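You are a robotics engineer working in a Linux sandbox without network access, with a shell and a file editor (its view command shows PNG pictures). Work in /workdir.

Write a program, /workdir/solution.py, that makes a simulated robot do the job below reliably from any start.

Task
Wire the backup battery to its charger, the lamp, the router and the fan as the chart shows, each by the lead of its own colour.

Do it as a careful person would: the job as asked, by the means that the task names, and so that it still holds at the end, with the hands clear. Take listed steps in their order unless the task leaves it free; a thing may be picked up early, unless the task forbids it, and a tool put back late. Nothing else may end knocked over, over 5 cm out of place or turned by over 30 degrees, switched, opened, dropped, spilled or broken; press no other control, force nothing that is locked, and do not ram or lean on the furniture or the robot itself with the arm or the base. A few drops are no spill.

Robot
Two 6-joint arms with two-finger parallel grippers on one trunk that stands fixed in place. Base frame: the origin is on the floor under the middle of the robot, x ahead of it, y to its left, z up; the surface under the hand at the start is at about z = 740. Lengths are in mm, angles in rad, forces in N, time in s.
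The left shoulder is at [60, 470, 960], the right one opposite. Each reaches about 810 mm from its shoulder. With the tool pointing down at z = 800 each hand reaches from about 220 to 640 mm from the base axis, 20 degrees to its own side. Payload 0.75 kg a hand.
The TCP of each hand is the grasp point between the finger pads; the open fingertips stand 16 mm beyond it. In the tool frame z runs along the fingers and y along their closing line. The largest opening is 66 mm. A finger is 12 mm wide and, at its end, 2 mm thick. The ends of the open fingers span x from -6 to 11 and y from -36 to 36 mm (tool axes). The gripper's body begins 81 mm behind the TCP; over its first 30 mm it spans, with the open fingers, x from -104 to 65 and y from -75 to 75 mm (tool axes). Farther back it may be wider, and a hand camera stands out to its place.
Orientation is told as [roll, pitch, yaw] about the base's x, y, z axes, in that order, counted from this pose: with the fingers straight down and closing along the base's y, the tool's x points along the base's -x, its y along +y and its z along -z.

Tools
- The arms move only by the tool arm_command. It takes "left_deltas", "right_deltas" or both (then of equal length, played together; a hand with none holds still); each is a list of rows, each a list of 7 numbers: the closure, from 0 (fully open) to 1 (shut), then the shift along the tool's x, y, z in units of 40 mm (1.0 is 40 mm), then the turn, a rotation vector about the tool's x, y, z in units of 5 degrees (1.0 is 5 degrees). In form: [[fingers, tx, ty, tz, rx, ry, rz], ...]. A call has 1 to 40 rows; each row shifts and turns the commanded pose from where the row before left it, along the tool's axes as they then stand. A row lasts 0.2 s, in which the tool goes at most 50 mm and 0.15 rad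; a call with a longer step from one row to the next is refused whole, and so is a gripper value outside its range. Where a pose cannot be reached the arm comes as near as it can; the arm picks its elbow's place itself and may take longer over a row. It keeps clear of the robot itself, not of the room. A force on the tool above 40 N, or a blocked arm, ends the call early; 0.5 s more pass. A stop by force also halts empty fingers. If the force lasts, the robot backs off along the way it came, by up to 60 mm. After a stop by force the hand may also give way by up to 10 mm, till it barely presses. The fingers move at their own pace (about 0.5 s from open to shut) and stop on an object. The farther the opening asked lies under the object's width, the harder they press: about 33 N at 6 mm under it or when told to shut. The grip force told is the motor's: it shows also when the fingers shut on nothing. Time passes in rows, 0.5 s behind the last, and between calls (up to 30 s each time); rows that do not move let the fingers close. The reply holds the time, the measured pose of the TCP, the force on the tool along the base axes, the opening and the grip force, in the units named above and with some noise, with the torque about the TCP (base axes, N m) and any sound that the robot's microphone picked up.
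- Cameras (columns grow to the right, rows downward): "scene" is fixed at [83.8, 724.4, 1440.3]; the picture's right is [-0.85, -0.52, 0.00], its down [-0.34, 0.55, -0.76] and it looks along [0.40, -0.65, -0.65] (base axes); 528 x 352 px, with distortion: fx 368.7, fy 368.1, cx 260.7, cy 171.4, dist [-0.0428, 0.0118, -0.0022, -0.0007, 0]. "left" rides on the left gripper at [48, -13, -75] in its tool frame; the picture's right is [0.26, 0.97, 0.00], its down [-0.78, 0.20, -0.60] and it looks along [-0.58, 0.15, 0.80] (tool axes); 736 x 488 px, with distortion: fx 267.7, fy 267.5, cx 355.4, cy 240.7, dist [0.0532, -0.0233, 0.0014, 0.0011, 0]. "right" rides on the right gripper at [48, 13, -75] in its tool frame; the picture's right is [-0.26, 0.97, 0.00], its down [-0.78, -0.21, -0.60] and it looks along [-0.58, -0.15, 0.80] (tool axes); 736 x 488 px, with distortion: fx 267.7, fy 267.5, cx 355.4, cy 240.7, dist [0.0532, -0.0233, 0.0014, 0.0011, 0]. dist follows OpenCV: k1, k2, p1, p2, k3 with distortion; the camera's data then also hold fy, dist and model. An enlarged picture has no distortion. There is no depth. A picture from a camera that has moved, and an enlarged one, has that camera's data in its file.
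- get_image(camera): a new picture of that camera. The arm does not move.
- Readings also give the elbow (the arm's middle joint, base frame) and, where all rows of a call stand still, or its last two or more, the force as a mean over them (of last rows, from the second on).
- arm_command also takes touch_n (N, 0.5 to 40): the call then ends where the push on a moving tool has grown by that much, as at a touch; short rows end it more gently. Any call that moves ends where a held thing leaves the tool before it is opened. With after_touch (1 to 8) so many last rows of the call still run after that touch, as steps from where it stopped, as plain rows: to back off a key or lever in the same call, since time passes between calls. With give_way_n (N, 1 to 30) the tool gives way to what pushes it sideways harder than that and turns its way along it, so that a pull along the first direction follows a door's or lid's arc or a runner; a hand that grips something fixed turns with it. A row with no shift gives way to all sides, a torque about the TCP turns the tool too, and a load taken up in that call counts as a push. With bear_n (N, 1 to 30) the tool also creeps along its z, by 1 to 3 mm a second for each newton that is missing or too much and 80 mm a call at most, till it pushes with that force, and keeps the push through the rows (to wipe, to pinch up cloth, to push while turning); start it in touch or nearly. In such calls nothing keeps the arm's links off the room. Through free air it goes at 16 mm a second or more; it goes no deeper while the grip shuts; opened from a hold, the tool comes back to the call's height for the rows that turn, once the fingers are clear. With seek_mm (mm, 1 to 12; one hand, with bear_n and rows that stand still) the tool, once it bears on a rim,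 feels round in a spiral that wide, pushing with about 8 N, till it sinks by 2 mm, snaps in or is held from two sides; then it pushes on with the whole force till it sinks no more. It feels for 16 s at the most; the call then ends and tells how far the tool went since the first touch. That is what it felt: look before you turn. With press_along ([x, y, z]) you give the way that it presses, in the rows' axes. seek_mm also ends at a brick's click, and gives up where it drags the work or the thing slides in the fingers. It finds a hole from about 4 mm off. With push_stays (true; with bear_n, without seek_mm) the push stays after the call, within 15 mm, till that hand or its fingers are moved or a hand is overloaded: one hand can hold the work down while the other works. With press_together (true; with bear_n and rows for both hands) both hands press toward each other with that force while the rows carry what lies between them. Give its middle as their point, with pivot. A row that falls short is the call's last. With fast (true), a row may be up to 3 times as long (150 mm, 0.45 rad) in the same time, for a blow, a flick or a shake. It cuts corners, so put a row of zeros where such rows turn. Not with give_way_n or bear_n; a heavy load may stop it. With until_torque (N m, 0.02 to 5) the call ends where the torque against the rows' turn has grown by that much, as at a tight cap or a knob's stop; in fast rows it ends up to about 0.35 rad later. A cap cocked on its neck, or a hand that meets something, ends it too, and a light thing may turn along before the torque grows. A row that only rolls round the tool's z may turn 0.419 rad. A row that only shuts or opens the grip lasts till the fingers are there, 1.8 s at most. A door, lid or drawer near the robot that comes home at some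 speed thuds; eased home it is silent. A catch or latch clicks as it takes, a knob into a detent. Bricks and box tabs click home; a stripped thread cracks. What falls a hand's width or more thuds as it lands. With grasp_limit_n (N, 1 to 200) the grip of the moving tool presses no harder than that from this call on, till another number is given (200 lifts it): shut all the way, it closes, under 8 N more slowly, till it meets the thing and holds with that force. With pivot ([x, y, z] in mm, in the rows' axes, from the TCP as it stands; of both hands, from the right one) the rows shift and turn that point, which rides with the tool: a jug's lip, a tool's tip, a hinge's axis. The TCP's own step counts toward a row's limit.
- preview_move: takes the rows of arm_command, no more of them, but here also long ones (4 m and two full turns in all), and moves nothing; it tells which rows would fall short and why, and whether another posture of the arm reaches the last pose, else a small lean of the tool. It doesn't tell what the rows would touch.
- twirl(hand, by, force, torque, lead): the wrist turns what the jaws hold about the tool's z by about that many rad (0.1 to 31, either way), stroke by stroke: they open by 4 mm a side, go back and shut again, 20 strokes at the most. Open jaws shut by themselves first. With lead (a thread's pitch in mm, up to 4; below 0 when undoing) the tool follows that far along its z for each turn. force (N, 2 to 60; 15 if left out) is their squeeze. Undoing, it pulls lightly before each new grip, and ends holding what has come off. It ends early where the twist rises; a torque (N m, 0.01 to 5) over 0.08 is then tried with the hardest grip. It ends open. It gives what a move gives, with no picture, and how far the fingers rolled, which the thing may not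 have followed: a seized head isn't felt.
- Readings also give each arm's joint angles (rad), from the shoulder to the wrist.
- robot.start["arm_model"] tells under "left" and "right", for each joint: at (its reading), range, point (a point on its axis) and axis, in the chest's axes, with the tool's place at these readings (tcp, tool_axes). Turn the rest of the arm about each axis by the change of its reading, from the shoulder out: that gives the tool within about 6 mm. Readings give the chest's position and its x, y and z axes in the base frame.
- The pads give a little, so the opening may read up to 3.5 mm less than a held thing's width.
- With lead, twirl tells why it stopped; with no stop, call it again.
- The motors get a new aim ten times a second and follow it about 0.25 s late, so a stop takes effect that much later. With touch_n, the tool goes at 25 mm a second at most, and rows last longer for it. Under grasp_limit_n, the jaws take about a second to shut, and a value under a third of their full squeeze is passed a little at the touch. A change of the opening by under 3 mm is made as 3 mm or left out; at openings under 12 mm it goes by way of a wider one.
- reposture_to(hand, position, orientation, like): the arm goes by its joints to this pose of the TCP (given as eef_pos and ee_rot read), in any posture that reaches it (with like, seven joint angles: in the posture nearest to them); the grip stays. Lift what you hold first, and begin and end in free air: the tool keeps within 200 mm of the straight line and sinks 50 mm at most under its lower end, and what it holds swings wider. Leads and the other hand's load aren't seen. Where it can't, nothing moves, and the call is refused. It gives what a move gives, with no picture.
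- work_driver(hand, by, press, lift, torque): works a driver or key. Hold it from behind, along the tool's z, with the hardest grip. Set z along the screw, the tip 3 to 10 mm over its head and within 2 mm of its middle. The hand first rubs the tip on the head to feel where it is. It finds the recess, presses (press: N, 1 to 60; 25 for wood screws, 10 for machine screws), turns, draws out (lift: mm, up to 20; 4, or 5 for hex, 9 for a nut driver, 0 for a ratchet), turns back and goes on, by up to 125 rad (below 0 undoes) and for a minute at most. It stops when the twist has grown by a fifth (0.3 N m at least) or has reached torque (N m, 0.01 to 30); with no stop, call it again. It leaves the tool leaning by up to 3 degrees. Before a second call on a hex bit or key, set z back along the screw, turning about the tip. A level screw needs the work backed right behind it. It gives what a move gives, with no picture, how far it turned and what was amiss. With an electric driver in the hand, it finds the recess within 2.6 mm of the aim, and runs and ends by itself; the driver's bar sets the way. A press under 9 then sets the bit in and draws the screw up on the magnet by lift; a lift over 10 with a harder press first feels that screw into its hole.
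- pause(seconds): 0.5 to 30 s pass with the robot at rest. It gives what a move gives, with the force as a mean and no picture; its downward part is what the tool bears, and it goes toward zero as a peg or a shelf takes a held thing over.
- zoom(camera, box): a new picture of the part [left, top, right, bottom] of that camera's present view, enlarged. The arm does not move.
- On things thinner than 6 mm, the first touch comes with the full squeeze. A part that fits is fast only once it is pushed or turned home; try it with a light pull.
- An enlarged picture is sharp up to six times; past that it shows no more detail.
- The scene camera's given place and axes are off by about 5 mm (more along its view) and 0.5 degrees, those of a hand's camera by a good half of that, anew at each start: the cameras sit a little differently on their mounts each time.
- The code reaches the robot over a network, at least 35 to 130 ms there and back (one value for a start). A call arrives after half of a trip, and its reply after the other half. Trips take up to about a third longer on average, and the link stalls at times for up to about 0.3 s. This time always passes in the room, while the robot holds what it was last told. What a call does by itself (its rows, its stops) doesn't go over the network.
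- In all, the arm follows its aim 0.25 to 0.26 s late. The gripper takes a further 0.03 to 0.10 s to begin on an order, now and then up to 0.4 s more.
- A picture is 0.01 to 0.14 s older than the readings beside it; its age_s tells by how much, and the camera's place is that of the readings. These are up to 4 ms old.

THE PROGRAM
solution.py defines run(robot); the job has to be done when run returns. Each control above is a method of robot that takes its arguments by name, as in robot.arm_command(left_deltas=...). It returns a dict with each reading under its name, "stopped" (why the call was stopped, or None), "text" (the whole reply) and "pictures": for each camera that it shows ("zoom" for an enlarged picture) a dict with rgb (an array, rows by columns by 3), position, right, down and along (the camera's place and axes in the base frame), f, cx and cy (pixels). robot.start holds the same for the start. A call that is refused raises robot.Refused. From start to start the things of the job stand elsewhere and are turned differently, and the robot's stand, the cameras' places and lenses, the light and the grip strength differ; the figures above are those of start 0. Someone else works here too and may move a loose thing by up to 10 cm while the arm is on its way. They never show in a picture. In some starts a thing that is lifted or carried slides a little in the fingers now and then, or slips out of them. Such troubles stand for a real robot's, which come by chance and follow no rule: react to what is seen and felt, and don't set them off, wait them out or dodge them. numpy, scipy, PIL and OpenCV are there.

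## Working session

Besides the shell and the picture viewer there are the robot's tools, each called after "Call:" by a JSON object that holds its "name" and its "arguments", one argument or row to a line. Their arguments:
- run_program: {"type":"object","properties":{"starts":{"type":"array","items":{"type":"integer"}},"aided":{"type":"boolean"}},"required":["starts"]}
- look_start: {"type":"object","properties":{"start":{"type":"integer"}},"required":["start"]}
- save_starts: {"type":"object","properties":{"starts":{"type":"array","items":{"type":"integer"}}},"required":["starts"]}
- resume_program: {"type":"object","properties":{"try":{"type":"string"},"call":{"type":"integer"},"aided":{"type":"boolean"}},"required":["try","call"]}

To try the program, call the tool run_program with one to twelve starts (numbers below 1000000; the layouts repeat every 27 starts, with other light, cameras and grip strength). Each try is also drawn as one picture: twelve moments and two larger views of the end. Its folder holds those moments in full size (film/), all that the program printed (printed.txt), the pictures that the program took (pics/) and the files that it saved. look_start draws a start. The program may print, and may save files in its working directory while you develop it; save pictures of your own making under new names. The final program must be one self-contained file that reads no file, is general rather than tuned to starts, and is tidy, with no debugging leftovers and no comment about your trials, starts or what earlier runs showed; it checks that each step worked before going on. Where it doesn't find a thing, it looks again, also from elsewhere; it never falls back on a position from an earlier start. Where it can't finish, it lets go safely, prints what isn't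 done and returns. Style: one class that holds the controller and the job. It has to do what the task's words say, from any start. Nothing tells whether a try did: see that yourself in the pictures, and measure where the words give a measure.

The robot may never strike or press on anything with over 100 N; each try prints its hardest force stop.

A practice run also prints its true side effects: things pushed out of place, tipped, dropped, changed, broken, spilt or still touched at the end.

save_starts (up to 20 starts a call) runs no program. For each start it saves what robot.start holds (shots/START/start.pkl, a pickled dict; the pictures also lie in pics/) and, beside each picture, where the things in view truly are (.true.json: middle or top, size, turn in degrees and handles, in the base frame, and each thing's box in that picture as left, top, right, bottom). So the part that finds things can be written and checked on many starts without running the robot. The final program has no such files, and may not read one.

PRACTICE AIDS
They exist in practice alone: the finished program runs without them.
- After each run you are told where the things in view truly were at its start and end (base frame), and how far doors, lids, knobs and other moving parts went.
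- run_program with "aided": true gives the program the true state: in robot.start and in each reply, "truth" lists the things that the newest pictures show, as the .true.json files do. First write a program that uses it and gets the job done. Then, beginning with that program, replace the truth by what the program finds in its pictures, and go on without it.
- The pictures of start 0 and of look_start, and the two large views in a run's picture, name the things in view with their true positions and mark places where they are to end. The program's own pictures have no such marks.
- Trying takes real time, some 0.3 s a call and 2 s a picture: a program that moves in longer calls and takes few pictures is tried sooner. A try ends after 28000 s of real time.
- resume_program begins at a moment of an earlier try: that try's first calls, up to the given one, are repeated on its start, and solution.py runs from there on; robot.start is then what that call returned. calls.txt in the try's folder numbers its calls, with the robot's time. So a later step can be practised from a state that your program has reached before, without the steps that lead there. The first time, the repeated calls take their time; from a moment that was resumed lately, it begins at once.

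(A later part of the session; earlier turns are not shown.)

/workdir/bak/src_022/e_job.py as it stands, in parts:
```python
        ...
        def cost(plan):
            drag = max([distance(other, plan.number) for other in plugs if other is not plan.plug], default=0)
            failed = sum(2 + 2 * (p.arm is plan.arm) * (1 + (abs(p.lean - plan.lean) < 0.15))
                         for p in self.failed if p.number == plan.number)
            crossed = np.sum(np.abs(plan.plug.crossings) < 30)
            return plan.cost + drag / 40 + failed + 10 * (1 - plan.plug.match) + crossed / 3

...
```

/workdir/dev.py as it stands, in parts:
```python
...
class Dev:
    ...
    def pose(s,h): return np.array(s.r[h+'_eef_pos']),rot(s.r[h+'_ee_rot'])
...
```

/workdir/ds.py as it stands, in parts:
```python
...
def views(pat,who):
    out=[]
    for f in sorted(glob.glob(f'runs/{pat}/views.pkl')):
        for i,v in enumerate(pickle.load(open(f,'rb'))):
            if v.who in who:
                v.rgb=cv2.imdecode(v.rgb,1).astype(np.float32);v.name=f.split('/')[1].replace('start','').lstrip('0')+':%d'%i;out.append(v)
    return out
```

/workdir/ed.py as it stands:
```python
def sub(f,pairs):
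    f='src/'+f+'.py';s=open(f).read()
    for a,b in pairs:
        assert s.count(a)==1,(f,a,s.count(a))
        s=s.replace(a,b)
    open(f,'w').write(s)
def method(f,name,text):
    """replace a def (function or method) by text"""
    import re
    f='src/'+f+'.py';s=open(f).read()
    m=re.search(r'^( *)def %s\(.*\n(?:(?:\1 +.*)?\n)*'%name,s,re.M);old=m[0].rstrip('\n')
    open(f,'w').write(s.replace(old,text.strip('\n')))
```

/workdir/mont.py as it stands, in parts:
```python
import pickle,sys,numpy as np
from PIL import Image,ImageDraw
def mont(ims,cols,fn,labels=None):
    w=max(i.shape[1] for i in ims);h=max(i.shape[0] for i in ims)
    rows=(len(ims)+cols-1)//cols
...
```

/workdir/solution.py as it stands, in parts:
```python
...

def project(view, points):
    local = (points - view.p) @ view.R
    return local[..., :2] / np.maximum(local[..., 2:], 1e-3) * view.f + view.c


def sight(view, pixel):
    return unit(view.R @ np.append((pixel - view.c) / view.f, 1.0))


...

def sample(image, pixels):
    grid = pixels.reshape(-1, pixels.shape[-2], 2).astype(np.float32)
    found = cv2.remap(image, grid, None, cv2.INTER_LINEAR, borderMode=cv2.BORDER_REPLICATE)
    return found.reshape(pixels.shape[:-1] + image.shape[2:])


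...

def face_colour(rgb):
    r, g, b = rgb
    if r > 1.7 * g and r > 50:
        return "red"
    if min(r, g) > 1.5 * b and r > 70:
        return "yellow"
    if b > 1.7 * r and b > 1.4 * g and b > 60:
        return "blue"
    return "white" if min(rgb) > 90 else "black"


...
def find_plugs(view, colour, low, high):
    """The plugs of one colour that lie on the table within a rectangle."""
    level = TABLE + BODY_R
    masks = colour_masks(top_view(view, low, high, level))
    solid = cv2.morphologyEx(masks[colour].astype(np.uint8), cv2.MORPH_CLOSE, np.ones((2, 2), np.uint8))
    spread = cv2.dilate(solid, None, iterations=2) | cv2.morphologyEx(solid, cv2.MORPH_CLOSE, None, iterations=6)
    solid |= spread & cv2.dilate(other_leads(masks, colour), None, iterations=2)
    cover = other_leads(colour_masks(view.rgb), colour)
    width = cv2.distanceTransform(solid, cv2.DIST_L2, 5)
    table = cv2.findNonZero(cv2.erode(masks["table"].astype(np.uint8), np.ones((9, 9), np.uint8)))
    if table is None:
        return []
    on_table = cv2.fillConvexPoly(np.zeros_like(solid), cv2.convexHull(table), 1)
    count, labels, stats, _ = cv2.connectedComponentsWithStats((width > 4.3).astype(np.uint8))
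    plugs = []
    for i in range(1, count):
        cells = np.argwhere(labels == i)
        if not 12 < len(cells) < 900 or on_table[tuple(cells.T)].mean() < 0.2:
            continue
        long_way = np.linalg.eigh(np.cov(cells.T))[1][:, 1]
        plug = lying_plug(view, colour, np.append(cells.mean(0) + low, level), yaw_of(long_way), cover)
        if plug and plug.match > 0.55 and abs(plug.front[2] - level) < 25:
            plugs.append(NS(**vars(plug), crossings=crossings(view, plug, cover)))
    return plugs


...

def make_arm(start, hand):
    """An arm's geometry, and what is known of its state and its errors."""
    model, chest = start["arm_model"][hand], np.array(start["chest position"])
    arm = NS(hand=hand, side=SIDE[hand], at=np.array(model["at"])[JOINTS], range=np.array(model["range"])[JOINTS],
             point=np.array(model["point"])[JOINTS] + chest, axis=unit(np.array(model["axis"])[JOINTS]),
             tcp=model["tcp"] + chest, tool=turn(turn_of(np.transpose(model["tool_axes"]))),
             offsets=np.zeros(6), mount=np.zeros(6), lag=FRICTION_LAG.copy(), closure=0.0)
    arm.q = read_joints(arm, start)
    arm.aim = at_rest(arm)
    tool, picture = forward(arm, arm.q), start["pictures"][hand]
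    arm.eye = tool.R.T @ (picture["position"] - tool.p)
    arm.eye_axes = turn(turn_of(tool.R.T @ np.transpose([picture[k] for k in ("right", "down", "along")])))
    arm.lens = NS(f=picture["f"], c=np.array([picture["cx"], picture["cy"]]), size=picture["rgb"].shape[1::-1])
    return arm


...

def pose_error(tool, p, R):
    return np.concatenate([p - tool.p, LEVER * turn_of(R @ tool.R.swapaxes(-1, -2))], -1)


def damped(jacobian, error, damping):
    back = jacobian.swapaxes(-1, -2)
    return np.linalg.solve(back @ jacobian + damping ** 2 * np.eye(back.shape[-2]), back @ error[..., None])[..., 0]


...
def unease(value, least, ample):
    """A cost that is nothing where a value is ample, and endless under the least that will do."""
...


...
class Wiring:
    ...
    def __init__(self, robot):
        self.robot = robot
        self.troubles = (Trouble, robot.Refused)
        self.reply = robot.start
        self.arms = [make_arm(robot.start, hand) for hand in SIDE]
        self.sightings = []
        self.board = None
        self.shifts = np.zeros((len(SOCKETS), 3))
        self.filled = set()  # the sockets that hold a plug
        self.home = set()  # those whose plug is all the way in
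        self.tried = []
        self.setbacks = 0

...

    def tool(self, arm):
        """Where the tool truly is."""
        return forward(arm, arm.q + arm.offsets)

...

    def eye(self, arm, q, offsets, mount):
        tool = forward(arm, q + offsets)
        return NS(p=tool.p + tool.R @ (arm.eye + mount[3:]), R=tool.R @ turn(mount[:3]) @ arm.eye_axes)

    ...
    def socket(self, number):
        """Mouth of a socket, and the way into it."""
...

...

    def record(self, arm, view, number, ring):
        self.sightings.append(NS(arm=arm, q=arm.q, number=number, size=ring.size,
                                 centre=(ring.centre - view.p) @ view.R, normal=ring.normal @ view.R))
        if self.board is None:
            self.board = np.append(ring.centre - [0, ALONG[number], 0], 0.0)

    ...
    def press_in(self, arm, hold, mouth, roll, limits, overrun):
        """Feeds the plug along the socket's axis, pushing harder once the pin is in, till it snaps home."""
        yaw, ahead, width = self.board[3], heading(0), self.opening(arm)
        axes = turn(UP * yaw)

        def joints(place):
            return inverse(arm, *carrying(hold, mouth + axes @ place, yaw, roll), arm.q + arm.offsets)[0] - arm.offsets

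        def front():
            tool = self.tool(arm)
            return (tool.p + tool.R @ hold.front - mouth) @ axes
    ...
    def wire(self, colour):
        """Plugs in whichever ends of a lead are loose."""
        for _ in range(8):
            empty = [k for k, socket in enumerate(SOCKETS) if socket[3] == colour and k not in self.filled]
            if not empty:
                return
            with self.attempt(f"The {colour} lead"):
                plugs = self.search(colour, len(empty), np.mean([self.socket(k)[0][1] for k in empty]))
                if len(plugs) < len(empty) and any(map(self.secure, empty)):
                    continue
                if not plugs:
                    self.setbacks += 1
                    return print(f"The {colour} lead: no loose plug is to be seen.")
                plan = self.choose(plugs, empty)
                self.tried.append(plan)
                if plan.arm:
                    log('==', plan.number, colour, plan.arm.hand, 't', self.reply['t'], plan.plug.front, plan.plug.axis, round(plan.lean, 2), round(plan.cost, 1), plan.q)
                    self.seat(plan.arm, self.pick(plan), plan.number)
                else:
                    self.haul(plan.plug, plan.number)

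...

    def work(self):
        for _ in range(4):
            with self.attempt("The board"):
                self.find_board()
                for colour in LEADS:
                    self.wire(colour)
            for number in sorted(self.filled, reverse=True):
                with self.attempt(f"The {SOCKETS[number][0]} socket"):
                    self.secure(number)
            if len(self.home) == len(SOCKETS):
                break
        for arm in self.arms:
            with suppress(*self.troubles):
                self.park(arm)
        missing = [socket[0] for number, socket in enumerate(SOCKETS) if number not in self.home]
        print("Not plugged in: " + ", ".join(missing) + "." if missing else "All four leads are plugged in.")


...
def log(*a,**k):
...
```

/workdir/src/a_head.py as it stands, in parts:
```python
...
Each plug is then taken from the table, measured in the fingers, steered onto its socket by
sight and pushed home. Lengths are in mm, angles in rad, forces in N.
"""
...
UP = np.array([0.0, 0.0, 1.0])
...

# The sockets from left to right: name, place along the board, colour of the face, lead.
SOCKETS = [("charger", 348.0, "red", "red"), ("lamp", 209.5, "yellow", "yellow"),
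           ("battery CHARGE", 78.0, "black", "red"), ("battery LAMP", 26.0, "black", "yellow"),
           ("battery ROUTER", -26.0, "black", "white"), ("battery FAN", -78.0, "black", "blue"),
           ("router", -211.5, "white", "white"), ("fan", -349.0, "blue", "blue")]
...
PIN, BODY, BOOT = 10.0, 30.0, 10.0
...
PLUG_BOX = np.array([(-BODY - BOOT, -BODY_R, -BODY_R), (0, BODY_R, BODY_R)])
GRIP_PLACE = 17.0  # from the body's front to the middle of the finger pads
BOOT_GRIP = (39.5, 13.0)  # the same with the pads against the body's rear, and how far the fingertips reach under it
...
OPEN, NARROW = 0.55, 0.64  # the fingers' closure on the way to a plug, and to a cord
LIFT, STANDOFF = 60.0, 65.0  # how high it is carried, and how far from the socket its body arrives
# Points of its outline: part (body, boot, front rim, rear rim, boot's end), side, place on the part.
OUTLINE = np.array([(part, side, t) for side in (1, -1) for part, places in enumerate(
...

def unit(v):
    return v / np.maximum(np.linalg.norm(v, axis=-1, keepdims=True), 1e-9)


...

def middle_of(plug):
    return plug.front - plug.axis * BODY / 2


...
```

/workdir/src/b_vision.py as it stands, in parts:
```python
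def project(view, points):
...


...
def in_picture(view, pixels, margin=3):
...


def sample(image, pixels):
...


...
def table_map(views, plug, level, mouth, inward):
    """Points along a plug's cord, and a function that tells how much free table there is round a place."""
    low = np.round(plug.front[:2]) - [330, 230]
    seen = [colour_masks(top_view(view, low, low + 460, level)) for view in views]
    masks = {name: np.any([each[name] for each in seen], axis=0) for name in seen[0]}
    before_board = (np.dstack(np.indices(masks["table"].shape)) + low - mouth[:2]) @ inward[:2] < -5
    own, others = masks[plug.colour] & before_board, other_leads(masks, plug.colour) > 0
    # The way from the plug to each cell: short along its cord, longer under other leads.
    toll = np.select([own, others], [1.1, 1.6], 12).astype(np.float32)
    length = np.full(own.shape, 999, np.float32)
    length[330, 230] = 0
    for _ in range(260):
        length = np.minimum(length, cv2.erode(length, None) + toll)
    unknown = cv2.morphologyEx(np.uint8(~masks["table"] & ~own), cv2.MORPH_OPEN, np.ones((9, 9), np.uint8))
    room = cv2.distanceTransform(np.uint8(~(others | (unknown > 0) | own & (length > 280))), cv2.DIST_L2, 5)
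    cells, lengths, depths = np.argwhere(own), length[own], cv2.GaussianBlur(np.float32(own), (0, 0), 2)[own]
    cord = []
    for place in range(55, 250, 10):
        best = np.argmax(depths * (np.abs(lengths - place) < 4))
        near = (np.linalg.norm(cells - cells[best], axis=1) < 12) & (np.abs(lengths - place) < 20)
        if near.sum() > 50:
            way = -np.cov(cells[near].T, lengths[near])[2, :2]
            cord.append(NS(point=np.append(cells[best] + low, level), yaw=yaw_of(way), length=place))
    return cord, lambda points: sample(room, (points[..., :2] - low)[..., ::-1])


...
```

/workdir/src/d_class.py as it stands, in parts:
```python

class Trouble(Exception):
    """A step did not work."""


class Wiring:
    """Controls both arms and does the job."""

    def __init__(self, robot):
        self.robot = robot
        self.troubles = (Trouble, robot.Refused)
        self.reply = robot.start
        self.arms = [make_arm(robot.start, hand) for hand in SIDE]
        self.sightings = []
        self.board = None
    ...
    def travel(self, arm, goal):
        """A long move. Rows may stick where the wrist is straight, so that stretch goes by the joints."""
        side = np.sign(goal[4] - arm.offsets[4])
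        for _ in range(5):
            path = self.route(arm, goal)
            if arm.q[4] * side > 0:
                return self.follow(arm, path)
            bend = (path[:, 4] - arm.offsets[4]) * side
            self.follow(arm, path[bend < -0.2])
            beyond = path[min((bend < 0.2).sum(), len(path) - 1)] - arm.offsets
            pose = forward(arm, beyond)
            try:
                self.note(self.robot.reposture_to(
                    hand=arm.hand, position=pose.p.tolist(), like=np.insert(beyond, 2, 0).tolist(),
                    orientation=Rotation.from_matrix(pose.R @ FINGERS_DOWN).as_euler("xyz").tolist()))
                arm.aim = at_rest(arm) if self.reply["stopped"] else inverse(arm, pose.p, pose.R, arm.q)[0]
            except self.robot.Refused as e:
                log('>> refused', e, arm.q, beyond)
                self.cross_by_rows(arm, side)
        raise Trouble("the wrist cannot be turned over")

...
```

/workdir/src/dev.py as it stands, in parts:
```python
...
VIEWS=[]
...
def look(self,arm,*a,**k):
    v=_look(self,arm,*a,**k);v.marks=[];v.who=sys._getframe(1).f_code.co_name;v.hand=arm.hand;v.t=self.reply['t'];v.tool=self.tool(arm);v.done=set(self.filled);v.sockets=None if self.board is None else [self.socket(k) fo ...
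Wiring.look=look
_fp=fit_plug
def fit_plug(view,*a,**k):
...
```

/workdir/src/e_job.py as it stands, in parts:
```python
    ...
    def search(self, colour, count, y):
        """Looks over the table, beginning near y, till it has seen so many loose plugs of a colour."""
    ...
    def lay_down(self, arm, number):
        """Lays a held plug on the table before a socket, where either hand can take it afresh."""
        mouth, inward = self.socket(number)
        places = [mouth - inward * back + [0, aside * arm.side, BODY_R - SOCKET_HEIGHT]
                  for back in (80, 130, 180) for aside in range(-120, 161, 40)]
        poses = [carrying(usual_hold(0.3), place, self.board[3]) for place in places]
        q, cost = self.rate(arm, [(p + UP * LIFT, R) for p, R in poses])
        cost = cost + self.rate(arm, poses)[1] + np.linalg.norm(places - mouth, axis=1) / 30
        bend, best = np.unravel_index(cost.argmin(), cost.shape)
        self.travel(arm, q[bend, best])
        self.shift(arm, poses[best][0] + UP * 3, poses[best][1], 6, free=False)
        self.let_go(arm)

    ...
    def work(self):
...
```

View /workdir/tmp/a.png

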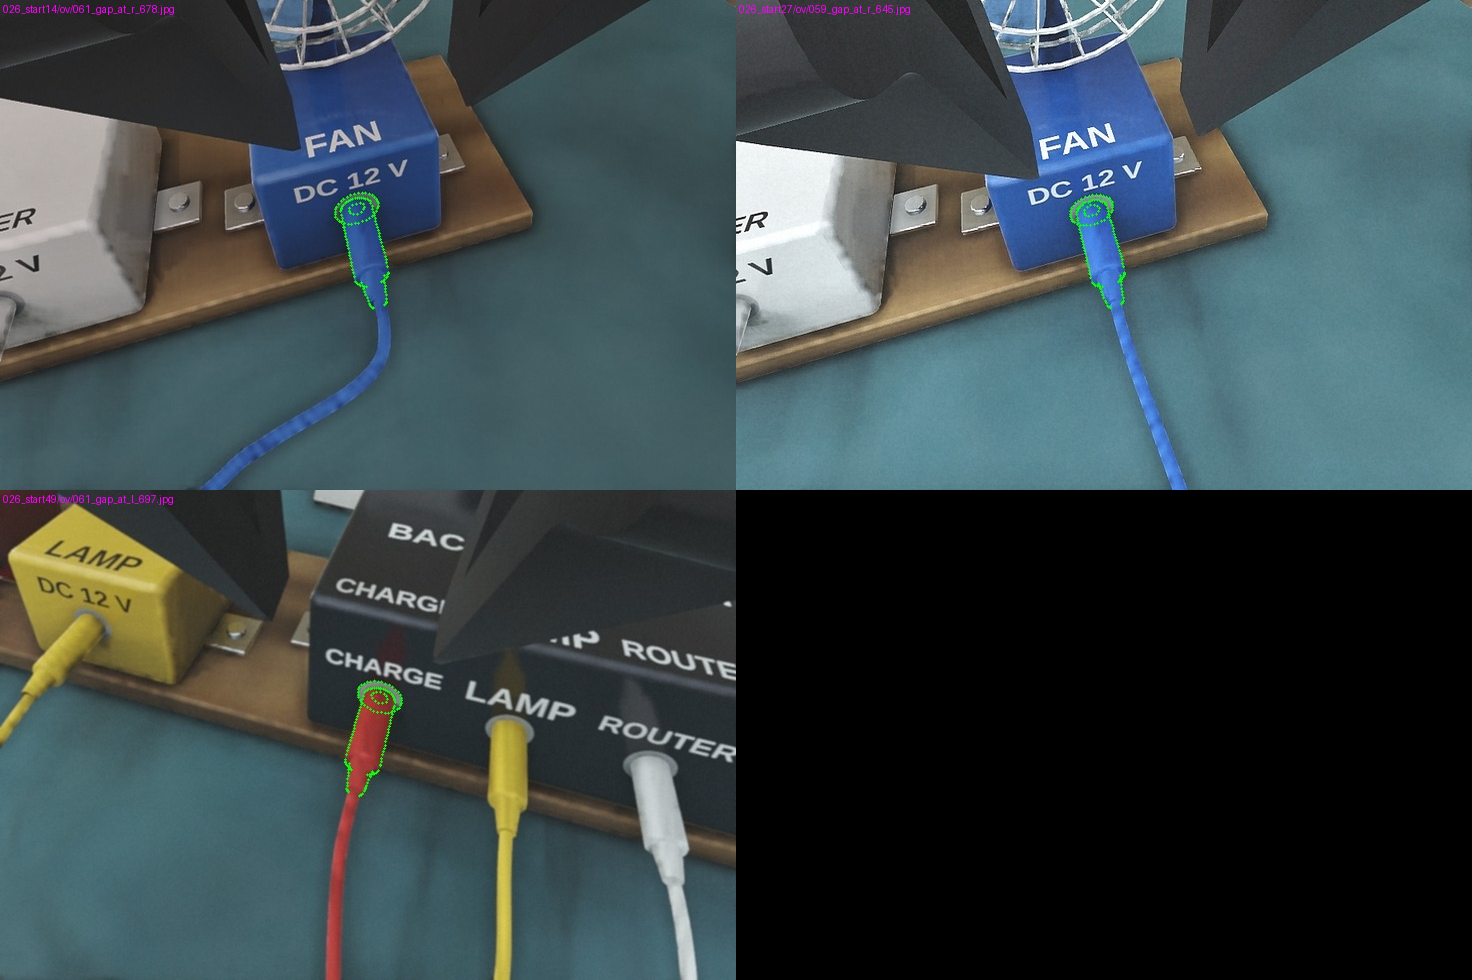

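```bash
cd /workdir && python - <<'E'
from ed import *
sub('dev',[("VIEWS.append(v);return v","VIEWS.append(v)\n    if len(VIEWS)>4: VIEWS[-5].rgb=VIEWS[-5].rgb.astype(np.uint8)\n    return v")])
E
cat ds.py; cat > lab.py <<'E'
from ds import *
import re
best={}
for d in sorted(glob.glob('runs/0[12]*_start*/views.pkl')):
    s=int(re.search(r'start(\d+)',d)[1]);best[s%27]=d.split('/')[1]
ims=[];names=[]
for s in sorted(best):
    V=list(views(best[s],['survey','search','gap_at']))
    So=V[-1].sockets;m=(So[3][0]+So[4][0])/2;inw=So[0][1];left=np.cross(UP,inw)
    y,z=np.meshgrid(np.arange(110,-110,-.75),np.arange(40,-15,-.75))
    P=m+y[...,None]*left+z[...,None]*UP
    C=[]
    for v in V:
        px=project(v,P)
        if v.sockets and in_picture(v,px).all():
            im=sample(v.rgb,px);C.append((min((b.min(2)>100).sum() for b in np.array_split(im[5:38],4,1)).clip(0,110)+v.f/50,im))
    ims.append(max(C,key=lambda c:c[0])[1].clip(0,255).astype(np.uint8));names.append(str(s))
print(sorted(best))
mont(ims,4,'tmp/a.png',names)
E
python lab.py
```

```text
import pickle,glob,sys
exec(''.join(open(f'src/{n}.py').read() for n in('a_head','b_vision','c_body')))
from mont import mont
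np.set_printoptions(precision=2,suppress=True,linewidth=220)
def views(pat,who):
    out=[]
    for f in sorted(glob.glob(f'runs/{pat}/views.pkl')):
        for i,v in enumerate(pickle.load(open(f,'rb'))):
            if v.who in who:
                v.rgb=cv2.imdecode(v.rgb,1).astype(np.float32);v.name=f.split('/')[1].replace('start','').lstrip('0')+':%d'%i;out.append(v)
    return out
[0, 1, 2, 3, 4, 5, 6, 7, 8, 9, 10, 11, 12, 13, 14, 15, 16, 17, 18, 19, 20, 21, 22, 23, 24, 25, 26]
```

View /workdir/tmp/a.png

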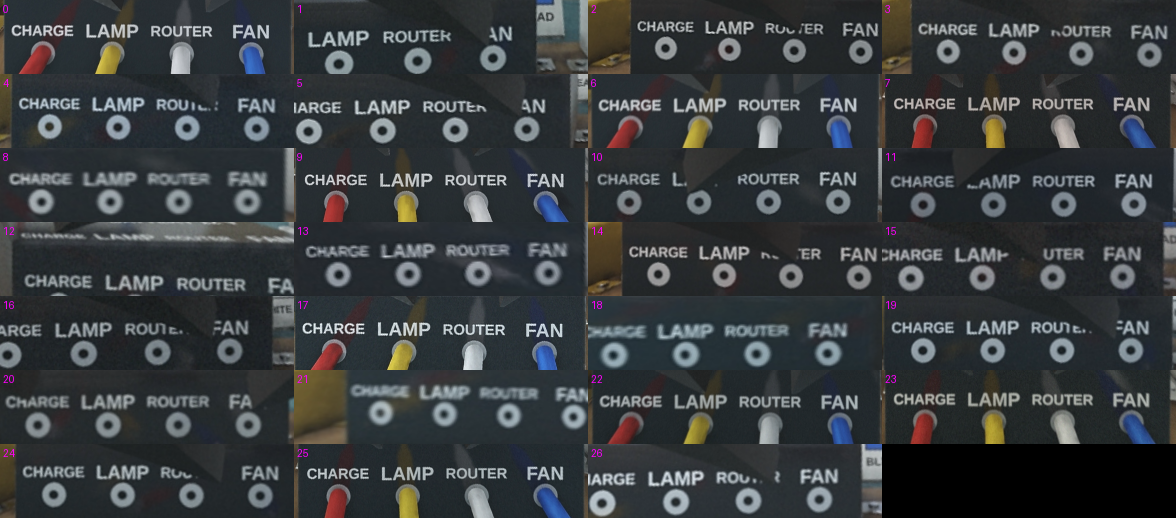

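```bash
cd /workdir && cat > lab2.py <<'E'
from ds import *
import re
best={}
for d in sorted(glob.glob('runs/0[12]*_start*/views.pkl')):
    s=int(re.search(r'start(\d+)',d)[1]);best[s%27]=d.split('/')[1]
ims=[];names=[]
for s in sorted(best):
    V=list(views(best[s],['survey','search','haul']))[5:]
    So=V[-1].sockets;m=(So[3][0]+So[4][0])/2;inw=So[0][1];left=np.cross(UP,inw)
    y,z=np.meshgrid(np.arange(230,-230,-1.15),np.arange(290,10,-1.15))
    P=m+y[...,None]*left+z[...,None]*UP+inw*(165+z[...,None]*.25)
    C=[]
    for v in V:
        px=project(v,P);im=sample(v.rgb,px)*in_picture(v,px)[...,None];C.append(((im.max(2)>100).sum(),im))
    ims.append(max(C,key=lambda c:c[0])[1].clip(0,255).astype(np.uint8));names.append(str(s))
mont(ims,4,'tmp/a.png',names)
E
python lab2.py
```

```text
(no output)
```

View /workdir/tmp/a.png

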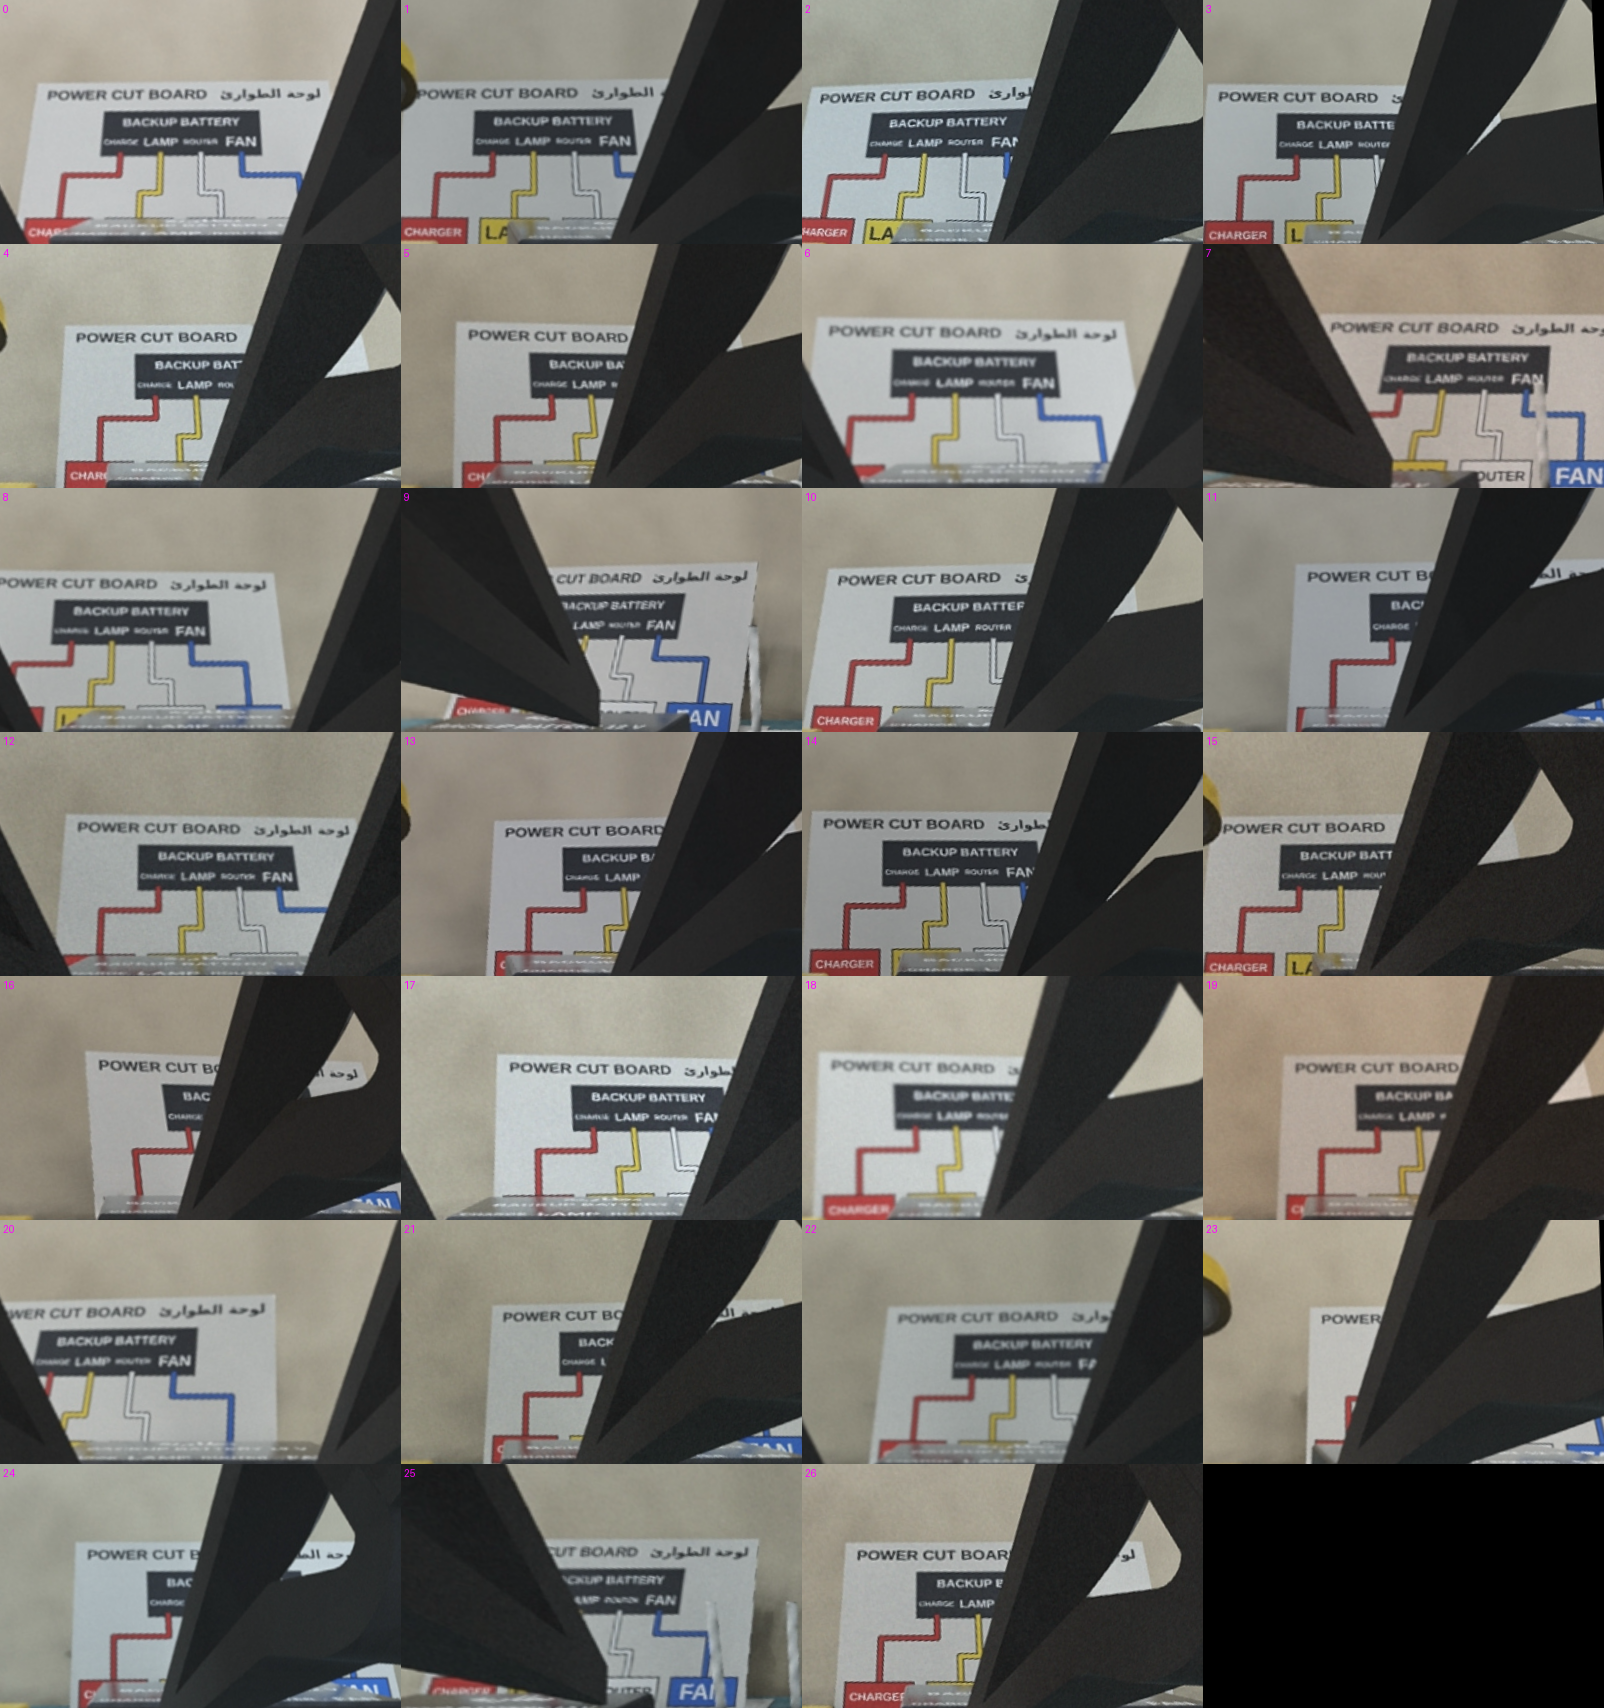

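```bash
cd /workdir && python - <<'E'
from ed import *
import re
sub('d_class',[('''class Trouble(Exception):
    """A step did not work."""


''',''),("except self.robot.Refused as e:","except self.robot.Refused:"),("log('>> refused', e, arm.q","log('>> refused', arm.q"),
('"""Controls both arms and does the job."""','"""Controls both arms and does the job. A step that does not work raises RuntimeError."""')])
for f in('d_class','e_job'):
    s=open(f'src/{f}.py').read().replace('Trouble','RuntimeError');open(f'src/{f}.py','w').write(s)
sub('e_job',[("""        bend, best = np.unravel_index(cost.argmin(), cost.shape)
        self.travel(arm, q[bend, best])
""","""        if cost.min() == np.inf:
            raise RuntimeError("the socket cannot be reached with this grip")
        bend, best = np.unravel_index(cost.argmin(), cost.shape)
        self.travel(arm, q[bend, best])
""")])
sub('b_vision',[("    for place in range(55, 250, 10):","    for place in range(55, 250, 10) if own.any() else ():")])
E
cat > build.sh <<'E'
#!/bin/bash
# usage: build.sh [tail]
cd /workdir
cat src/a_head.py src/b_vision.py src/c_body.py src/d_class.py src/e_job.py > solution.py
[ $# = 0 ] && sed -i '/^ *log(/d' solution.py
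for t in "$@"; do cat src/$t.py >> solution.py; done
python -m py_compile solution.py && wc -l solution.py
E
./build.sh; awk 'length>120 {print NR": "$0}' solution.py; python -m pyflakes solution.py 2>&1 | head; python - <<'E'
import ast,re,collections
s=open('/workdir/solution.py').read();t=ast.parse(s)
c=collections.Counter(re.findall(r'\w+',s))
for n in ast.walk(t):
    if isinstance(n,ast.FunctionDef):
        if c[n.name]<2: print('unused',n.name)
        if not ast.get_docstring(n): print('nodoc',n.name,end='; ')
        st={x.id for x in ast.walk(n) if isinstance(x,ast.Name) and isinstance(x.ctx,ast.Store)}|{a.arg for a in n.args.args}
        ld={x.id for x in ast.walk(n) if isinstance(x,ast.Name) and isinstance(x.ctx,ast.Load)}
        if st-ld-{'_'}: print('\nUNUSED LOCAL',n.name,st-ld)
print([k for k,v in c.items() if k.isupper() and v<2 and len(k)>2]);print(re.findall(r'\n{4,}.*',s))
E
```

```text
1269 solution.py
875:         cost = cost + 0.1 * np.abs(far - start).sum(2) + unease(-twist, -7, -2) + unease(-np.abs(far - near).max(2), -1, -0.3)
910:         for far_end in (self.socket(k)[0] - inward * (BODY + BOOT) for k in self.filled if SOCKETS[k][3] == plug.colour):
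1235:                 again = sum(2 + 2 * (t.arm is plan.arm) * (1 + (abs(t.lean - plan.lean) < 0.15)) for t in tried if t.arm)
python3.13: No module named pyflakes
nodoc unit; nodoc heading; nodoc yaw_of; nodoc middle_of; nodoc project; nodoc sight; nodoc in_picture; nodoc sample; nodoc face_colour; 
UNUSED LOCAL find_plugs {'stats', '_'}
nodoc pose_error; nodoc damped; nodoc run; nodoc outline; unused __init__
nodoc __init__; nodoc note; 
UNUSED LOCAL tool {'self'}
nodoc grip; nodoc eye; 
UNUSED LOCAL eye {'self'}
nodoc record; nodoc park; nodoc opening; nodoc work; nodoc unpack; nodoc misfit; nodoc joints; nodoc front; nodoc distance; ['CHARGE', 'LAMP', 'ROUTER', 'FAN', 'INTER_LINEAR', 'BORDER_REPLICATE', 'COLOR_RGB2HSV', 'MORPH_OPEN', 'CV_32FC1', 'INTER_CUBIC']
[]
```

```bash
cd /workdir && python - <<'E'
from ed import *
sub('e_job',[("""        cost = cost + 0.1 * np.abs(far - start).sum(2) + unease(-twist, -7, -2) + unease(-np.abs(far - near).max(2), -1, -0.3)
""","""        cost += 0.1 * np.abs(far - start).sum(2) + unease(-twist, -7, -2)
        cost += unease(-np.abs(far - near).max(2), -1, -0.3)
"""),
("""        for far_end in (self.socket(k)[0] - inward * (BODY + BOOT) for k in self.filled if SOCKETS[k][3] == plug.colour):
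""","""        for k in self.filled.intersection(sockets_of(plug.colour)):
            # The lead's other end is plugged in, so the cord must not be drawn taut.
            far_end = self.socket(k)[0] - inward * (BODY + BOOT)
"""),
("""                again = sum(2 + 2 * (t.arm is plan.arm) * (1 + (abs(t.lean - plan.lean) < 0.15)) for t in tried if t.arm)
""","""                again = sum(2 + 2 * (t.arm is plan.arm) * (1 + (abs(t.lean - plan.lean) < 0.15))
                            for t in tried if t.arm)
"""),
("[k for k, socket in enumerate(SOCKETS) if socket[3] == colour and k not in self.filled]","[k for k in sockets_of(colour) if k not in self.filled]"),
("    def work(self):\n",'    def work(self):\n        """Wires the leads in their order, checks every socket by sight and makes good what is amiss."""\n'),
("""        \"\"\"Feeds the plug along the socket's axis, pushing harder once the pin is in, till it snaps home.\"\"\"
""","""        \"\"\"Feeds the plug along the socket's axis till it snaps home.

        limits are the hardest push before and after the pin is in; overrun is how far the hand may go past home.
        \"\"\"
""")])
sub('b_vision',[("count, labels, stats, _ = cv2.connectedComponentsWithStats((width","count, labels = cv2.connectedComponents((width"),
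("def project(view, points):\n",'# Pictures\n\ndef project(view, points):\n    """Pixels of points in space."""\n'),
("def sight(view, pixel):\n",'def sight(view, pixel):\n    """The ray through a pixel."""\n'),
("def sample(image, pixels):\n",'def sample(image, pixels):\n    """An image\'s values at places between its pixels."""\n'),
("def face_colour(rgb):\n",'def face_colour(rgb):\n    """Names the colour of the face round a socket."""\n')])
sub('c_body',[("def make_arm(start, hand):","# Arms and grips\n\ndef make_arm(start, hand):"),
("def pose_error(tool, p, R):\n",'def pose_error(tool, p, R):\n    """The shift and the turn from the tool to a pose."""\n'),
("def damped(jacobian, error, damping):\n",'def damped(jacobian, error, damping):\n    """The joints\' step that takes out an error, by damped least squares."""\n')])
sub('a_head',[("def unit(v):","# Geometry\n\ndef unit(v):"),
("def middle_of(plug):","def sockets_of(colour):\n    return [number for number, socket in enumerate(SOCKETS) if socket[3] == colour]\n\n\ndef middle_of(plug):"),
("name, place along the board, colour of the face, lead.","name, place along the board, colour of the face, the chart's lead for it."),
("""sight and pushed home. Lengths""","""sight and pushed till it snaps home. A plug that lies awkwardly is first drawn into the open by
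its cord. At the end every socket is checked by sight.

Lengths""")])
s=open('src/a_head.py').read()
i=s.index('GRIP_PLACE = ');j=s.index('# Points of its outline');k=s.index('\n\n\n# Geometry')
s=s[:i]+s[j:k].replace('TINT =',"# The mix of red, green and blue that sets each lead off best.\nTINT =")+'\n\n'+s[i:j].rstrip('\n').replace('how high it is carried','how high a plug is carried')+s[k:]
open('src/a_head.py','w').write(s)
sub('d_class',[("        self.sightings = []\n        self.board = None\n        self.shifts = np.zeros((len(SOCKETS), 3))\n",
"        self.sightings = []\n        self.board = None  # the middle of the sockets' row, and its yaw\n        self.shifts = np.zeros((len(SOCKETS), 3))  # how far each socket is off that row\n"),
("    def eye(self, arm, q, offsets, mount):\n",'    @staticmethod\n    def eye(arm, q, offsets, mount):\n        """Place and axes of a hand\'s camera."""\n'),
("    def tool(self, arm):\n","    @staticmethod\n    def tool(arm):\n"),
("    def record(self, arm, view, number, ring):\n",'    def record(self, arm, view, number, ring):\n        """Keeps a ring as the camera saw it."""\n')])
E
./build.sh; sed -n 1,75p solution.py; ./build.sh dev
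```

```text
1302 solution.py
"""Wires the backup battery to its charger, the lamp, the router and the fan.

The hands' cameras find the socket rings and, from them, the board and the arms' own errors.
Each plug is then taken from the table, measured in the fingers, steered onto its socket by
sight and pushed till it snaps home. A plug that lies awkwardly is first drawn into the open by
its cord. At the end every socket is checked by sight.

Lengths are in mm, angles in rad, forces in N.
"""
from contextlib import contextmanager, suppress
from itertools import product
from types import SimpleNamespace as NS

import cv2
import numpy as np
from scipy.ndimage import gaussian_filter1d
from scipy.optimize import least_squares
from scipy.spatial.transform import Rotation

UP = np.array([0.0, 0.0, 1.0])
FINGERS_DOWN = np.diag([-1.0, 1.0, -1.0])
JOINTS = [0, 1, 3, 4, 5, 6]
SIDE = {"left": 1, "right": -1}
TABLE = 740.0
LEVER = 200.0  # a turn counts as the shift that it makes at this distance
# How far each joint's aim has to lead it to turn it backward and forward.
FRICTION_LAG = np.array([[-4, -40, -14, -6, -6, -6], [4, -3, 5, 6, 6, 6]]) / 1000
STIFFNESS = np.array([160, 240, 320, 57, 90, 40]) * 1000.0  # N mm a rad
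# How far the joints' readings and a camera's mount (turn, shift) are usually off.
OFFSET_SPREAD = np.radians([1.5, 1.0, 1.0, 4.0, 3.0, 2.0])
MOUNT_SPREAD = np.array([0.01, 0.01, 0.01, 3.0, 3.0, 3.0])
# The left hand's views of the board, mirrored for the right: distance, y, height, yaw, lean, roll.
SURVEY = [(165, 250, 140, 0, 0.8, 0), (145, 110, 120, 0, 0.85, 0), (145, 110, 70, 0, 0.5, 0),
          (125, 200, 70, 0, 0.5, -0.25), (125, 290, 70, 0.15, 0.5, 0), (125, 380, 70, 0, 0.45, -0.4),
          (145, 330, 160, -0.3, 0.9, 0), (165, 250, 160, 0, 0.15, 0)]

# The sockets from left to right: name, place along the board, colour of the face, the chart's lead for it.
SOCKETS = [("charger", 348.0, "red", "red"), ("lamp", 209.5, "yellow", "yellow"),
           ("battery CHARGE", 78.0, "black", "red"), ("battery LAMP", 26.0, "black", "yellow"),
           ("battery ROUTER", -26.0, "black", "white"), ("battery FAN", -78.0, "black", "blue"),
           ("router", -211.5, "white", "white"), ("fan", -349.0, "blue", "blue")]
LEADS = ("red", "yellow", "white", "blue")
ALONG = np.array([s[1] for s in SOCKETS])
SOCKET_HEIGHT, RING, HOLE = 42.0, 9.1, 3.25
# Corners of what stands on the board, from the middle of the sockets' row: the devices, the board,
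# the lamp's shade and stem, the router's aerials, the fan's cage, and the chart behind them.
OBSTACLES = np.array([[(0, -400, -42), (120, 400, 45)], [(-10, -420, -42), (130, 420, -8)],
                      [(-10, 173, 130), (62, 246, 178)], [(20, 200, 0), (70, 220, 170)],
                      [(58, -260, 0), (75, -163, 150)], [(25, -411, 45), (95, -287, 170)],
                      [(150, -400, -42), (400, 400, 260)]], float)
STAND = np.array([(-500, -900, 0), (176, 900, 845)], float)  # where the robot keeps its hands out, in the base frame
# Corners of the hand's parts in the tool frame: the fingers, their bulges, rail, housing and camera.
HAND_PARTS = [[(-10, -18, -20), (16, 18, -10)], [(-22, -32, -81), (28, 32, -35)], [(-45, -75, -111), (30, 75, -81)],
              [(-104, -24, -160), (40, 24, -92)], [(35, -35, -95), (68, 35, -60)]]
HAND = np.concatenate([np.stack(np.meshgrid(*[np.linspace(a, b, int((b - a) / 16) + 2) for a, b in zip(*part)]), -1)
                       .reshape(-1, 3) for part in HAND_PARTS])

# A plug: a pin, a round body, and a boot that tapers to the cord.
PIN, BODY, BOOT = 10.0, 30.0, 10.0
BODY_R, BOOT_R, BOOT_END_R, CORD_R, BEVEL = 6.43, 4.46, 2.97, 2.25, 0.75
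PLUG_BOX = np.array([(-BODY - BOOT, -BODY_R, -BODY_R), (0, BODY_R, BODY_R)])
# Points of its outline: part (body, boot, front rim, rear rim, boot's end), side, place on the part.
OUTLINE = np.array([(part, side, t) for side in (1, -1) for part, places in enumerate(
    [(0.04, 0.96, 20), (0.1, 0.92, 8), (0.05, 0.9, 10), (0.15, 1.1, 8), (0.15, 0.8, 4)]) for t in np.linspace(*places)])
# The mix of red, green and blue that sets each lead off best.
TINT = {"red": (1.0, -1.0, 0.0), "yellow": (0.7, 0.3, -1.0), "blue": (-0.3, -0.7, 1.0), "white": (1.0, 0.0, 0.0)}

GRIP_PLACE = 17.0  # from the body's front to the middle of the finger pads
BOOT_GRIP = (39.5, 13.0)  # the same with the pads against the body's rear, and how far the fingertips reach under it
HOME_GAP = (1.9, 3.5)  # the gap that a picture shows between a socket and a plug that is home: usually, and at most
PLUG_WIDTH = (10.0, 13.5)  # what the opening may read with a plug's body in the fingers
BODY_PUSH, BOOT_PUSH = (12.0, 32.0), (44.0, 44.0)  # the hardest push before the pin is in the hole, and after
OPEN, NARROW = 0.55, 0.64  # the fingers' closure on the way to a plug, and to a cord
LIFT, STANDOFF = 60.0, 65.0  # how high a plug is carried, and how far from the socket its body arrives

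1380 solution.py
```

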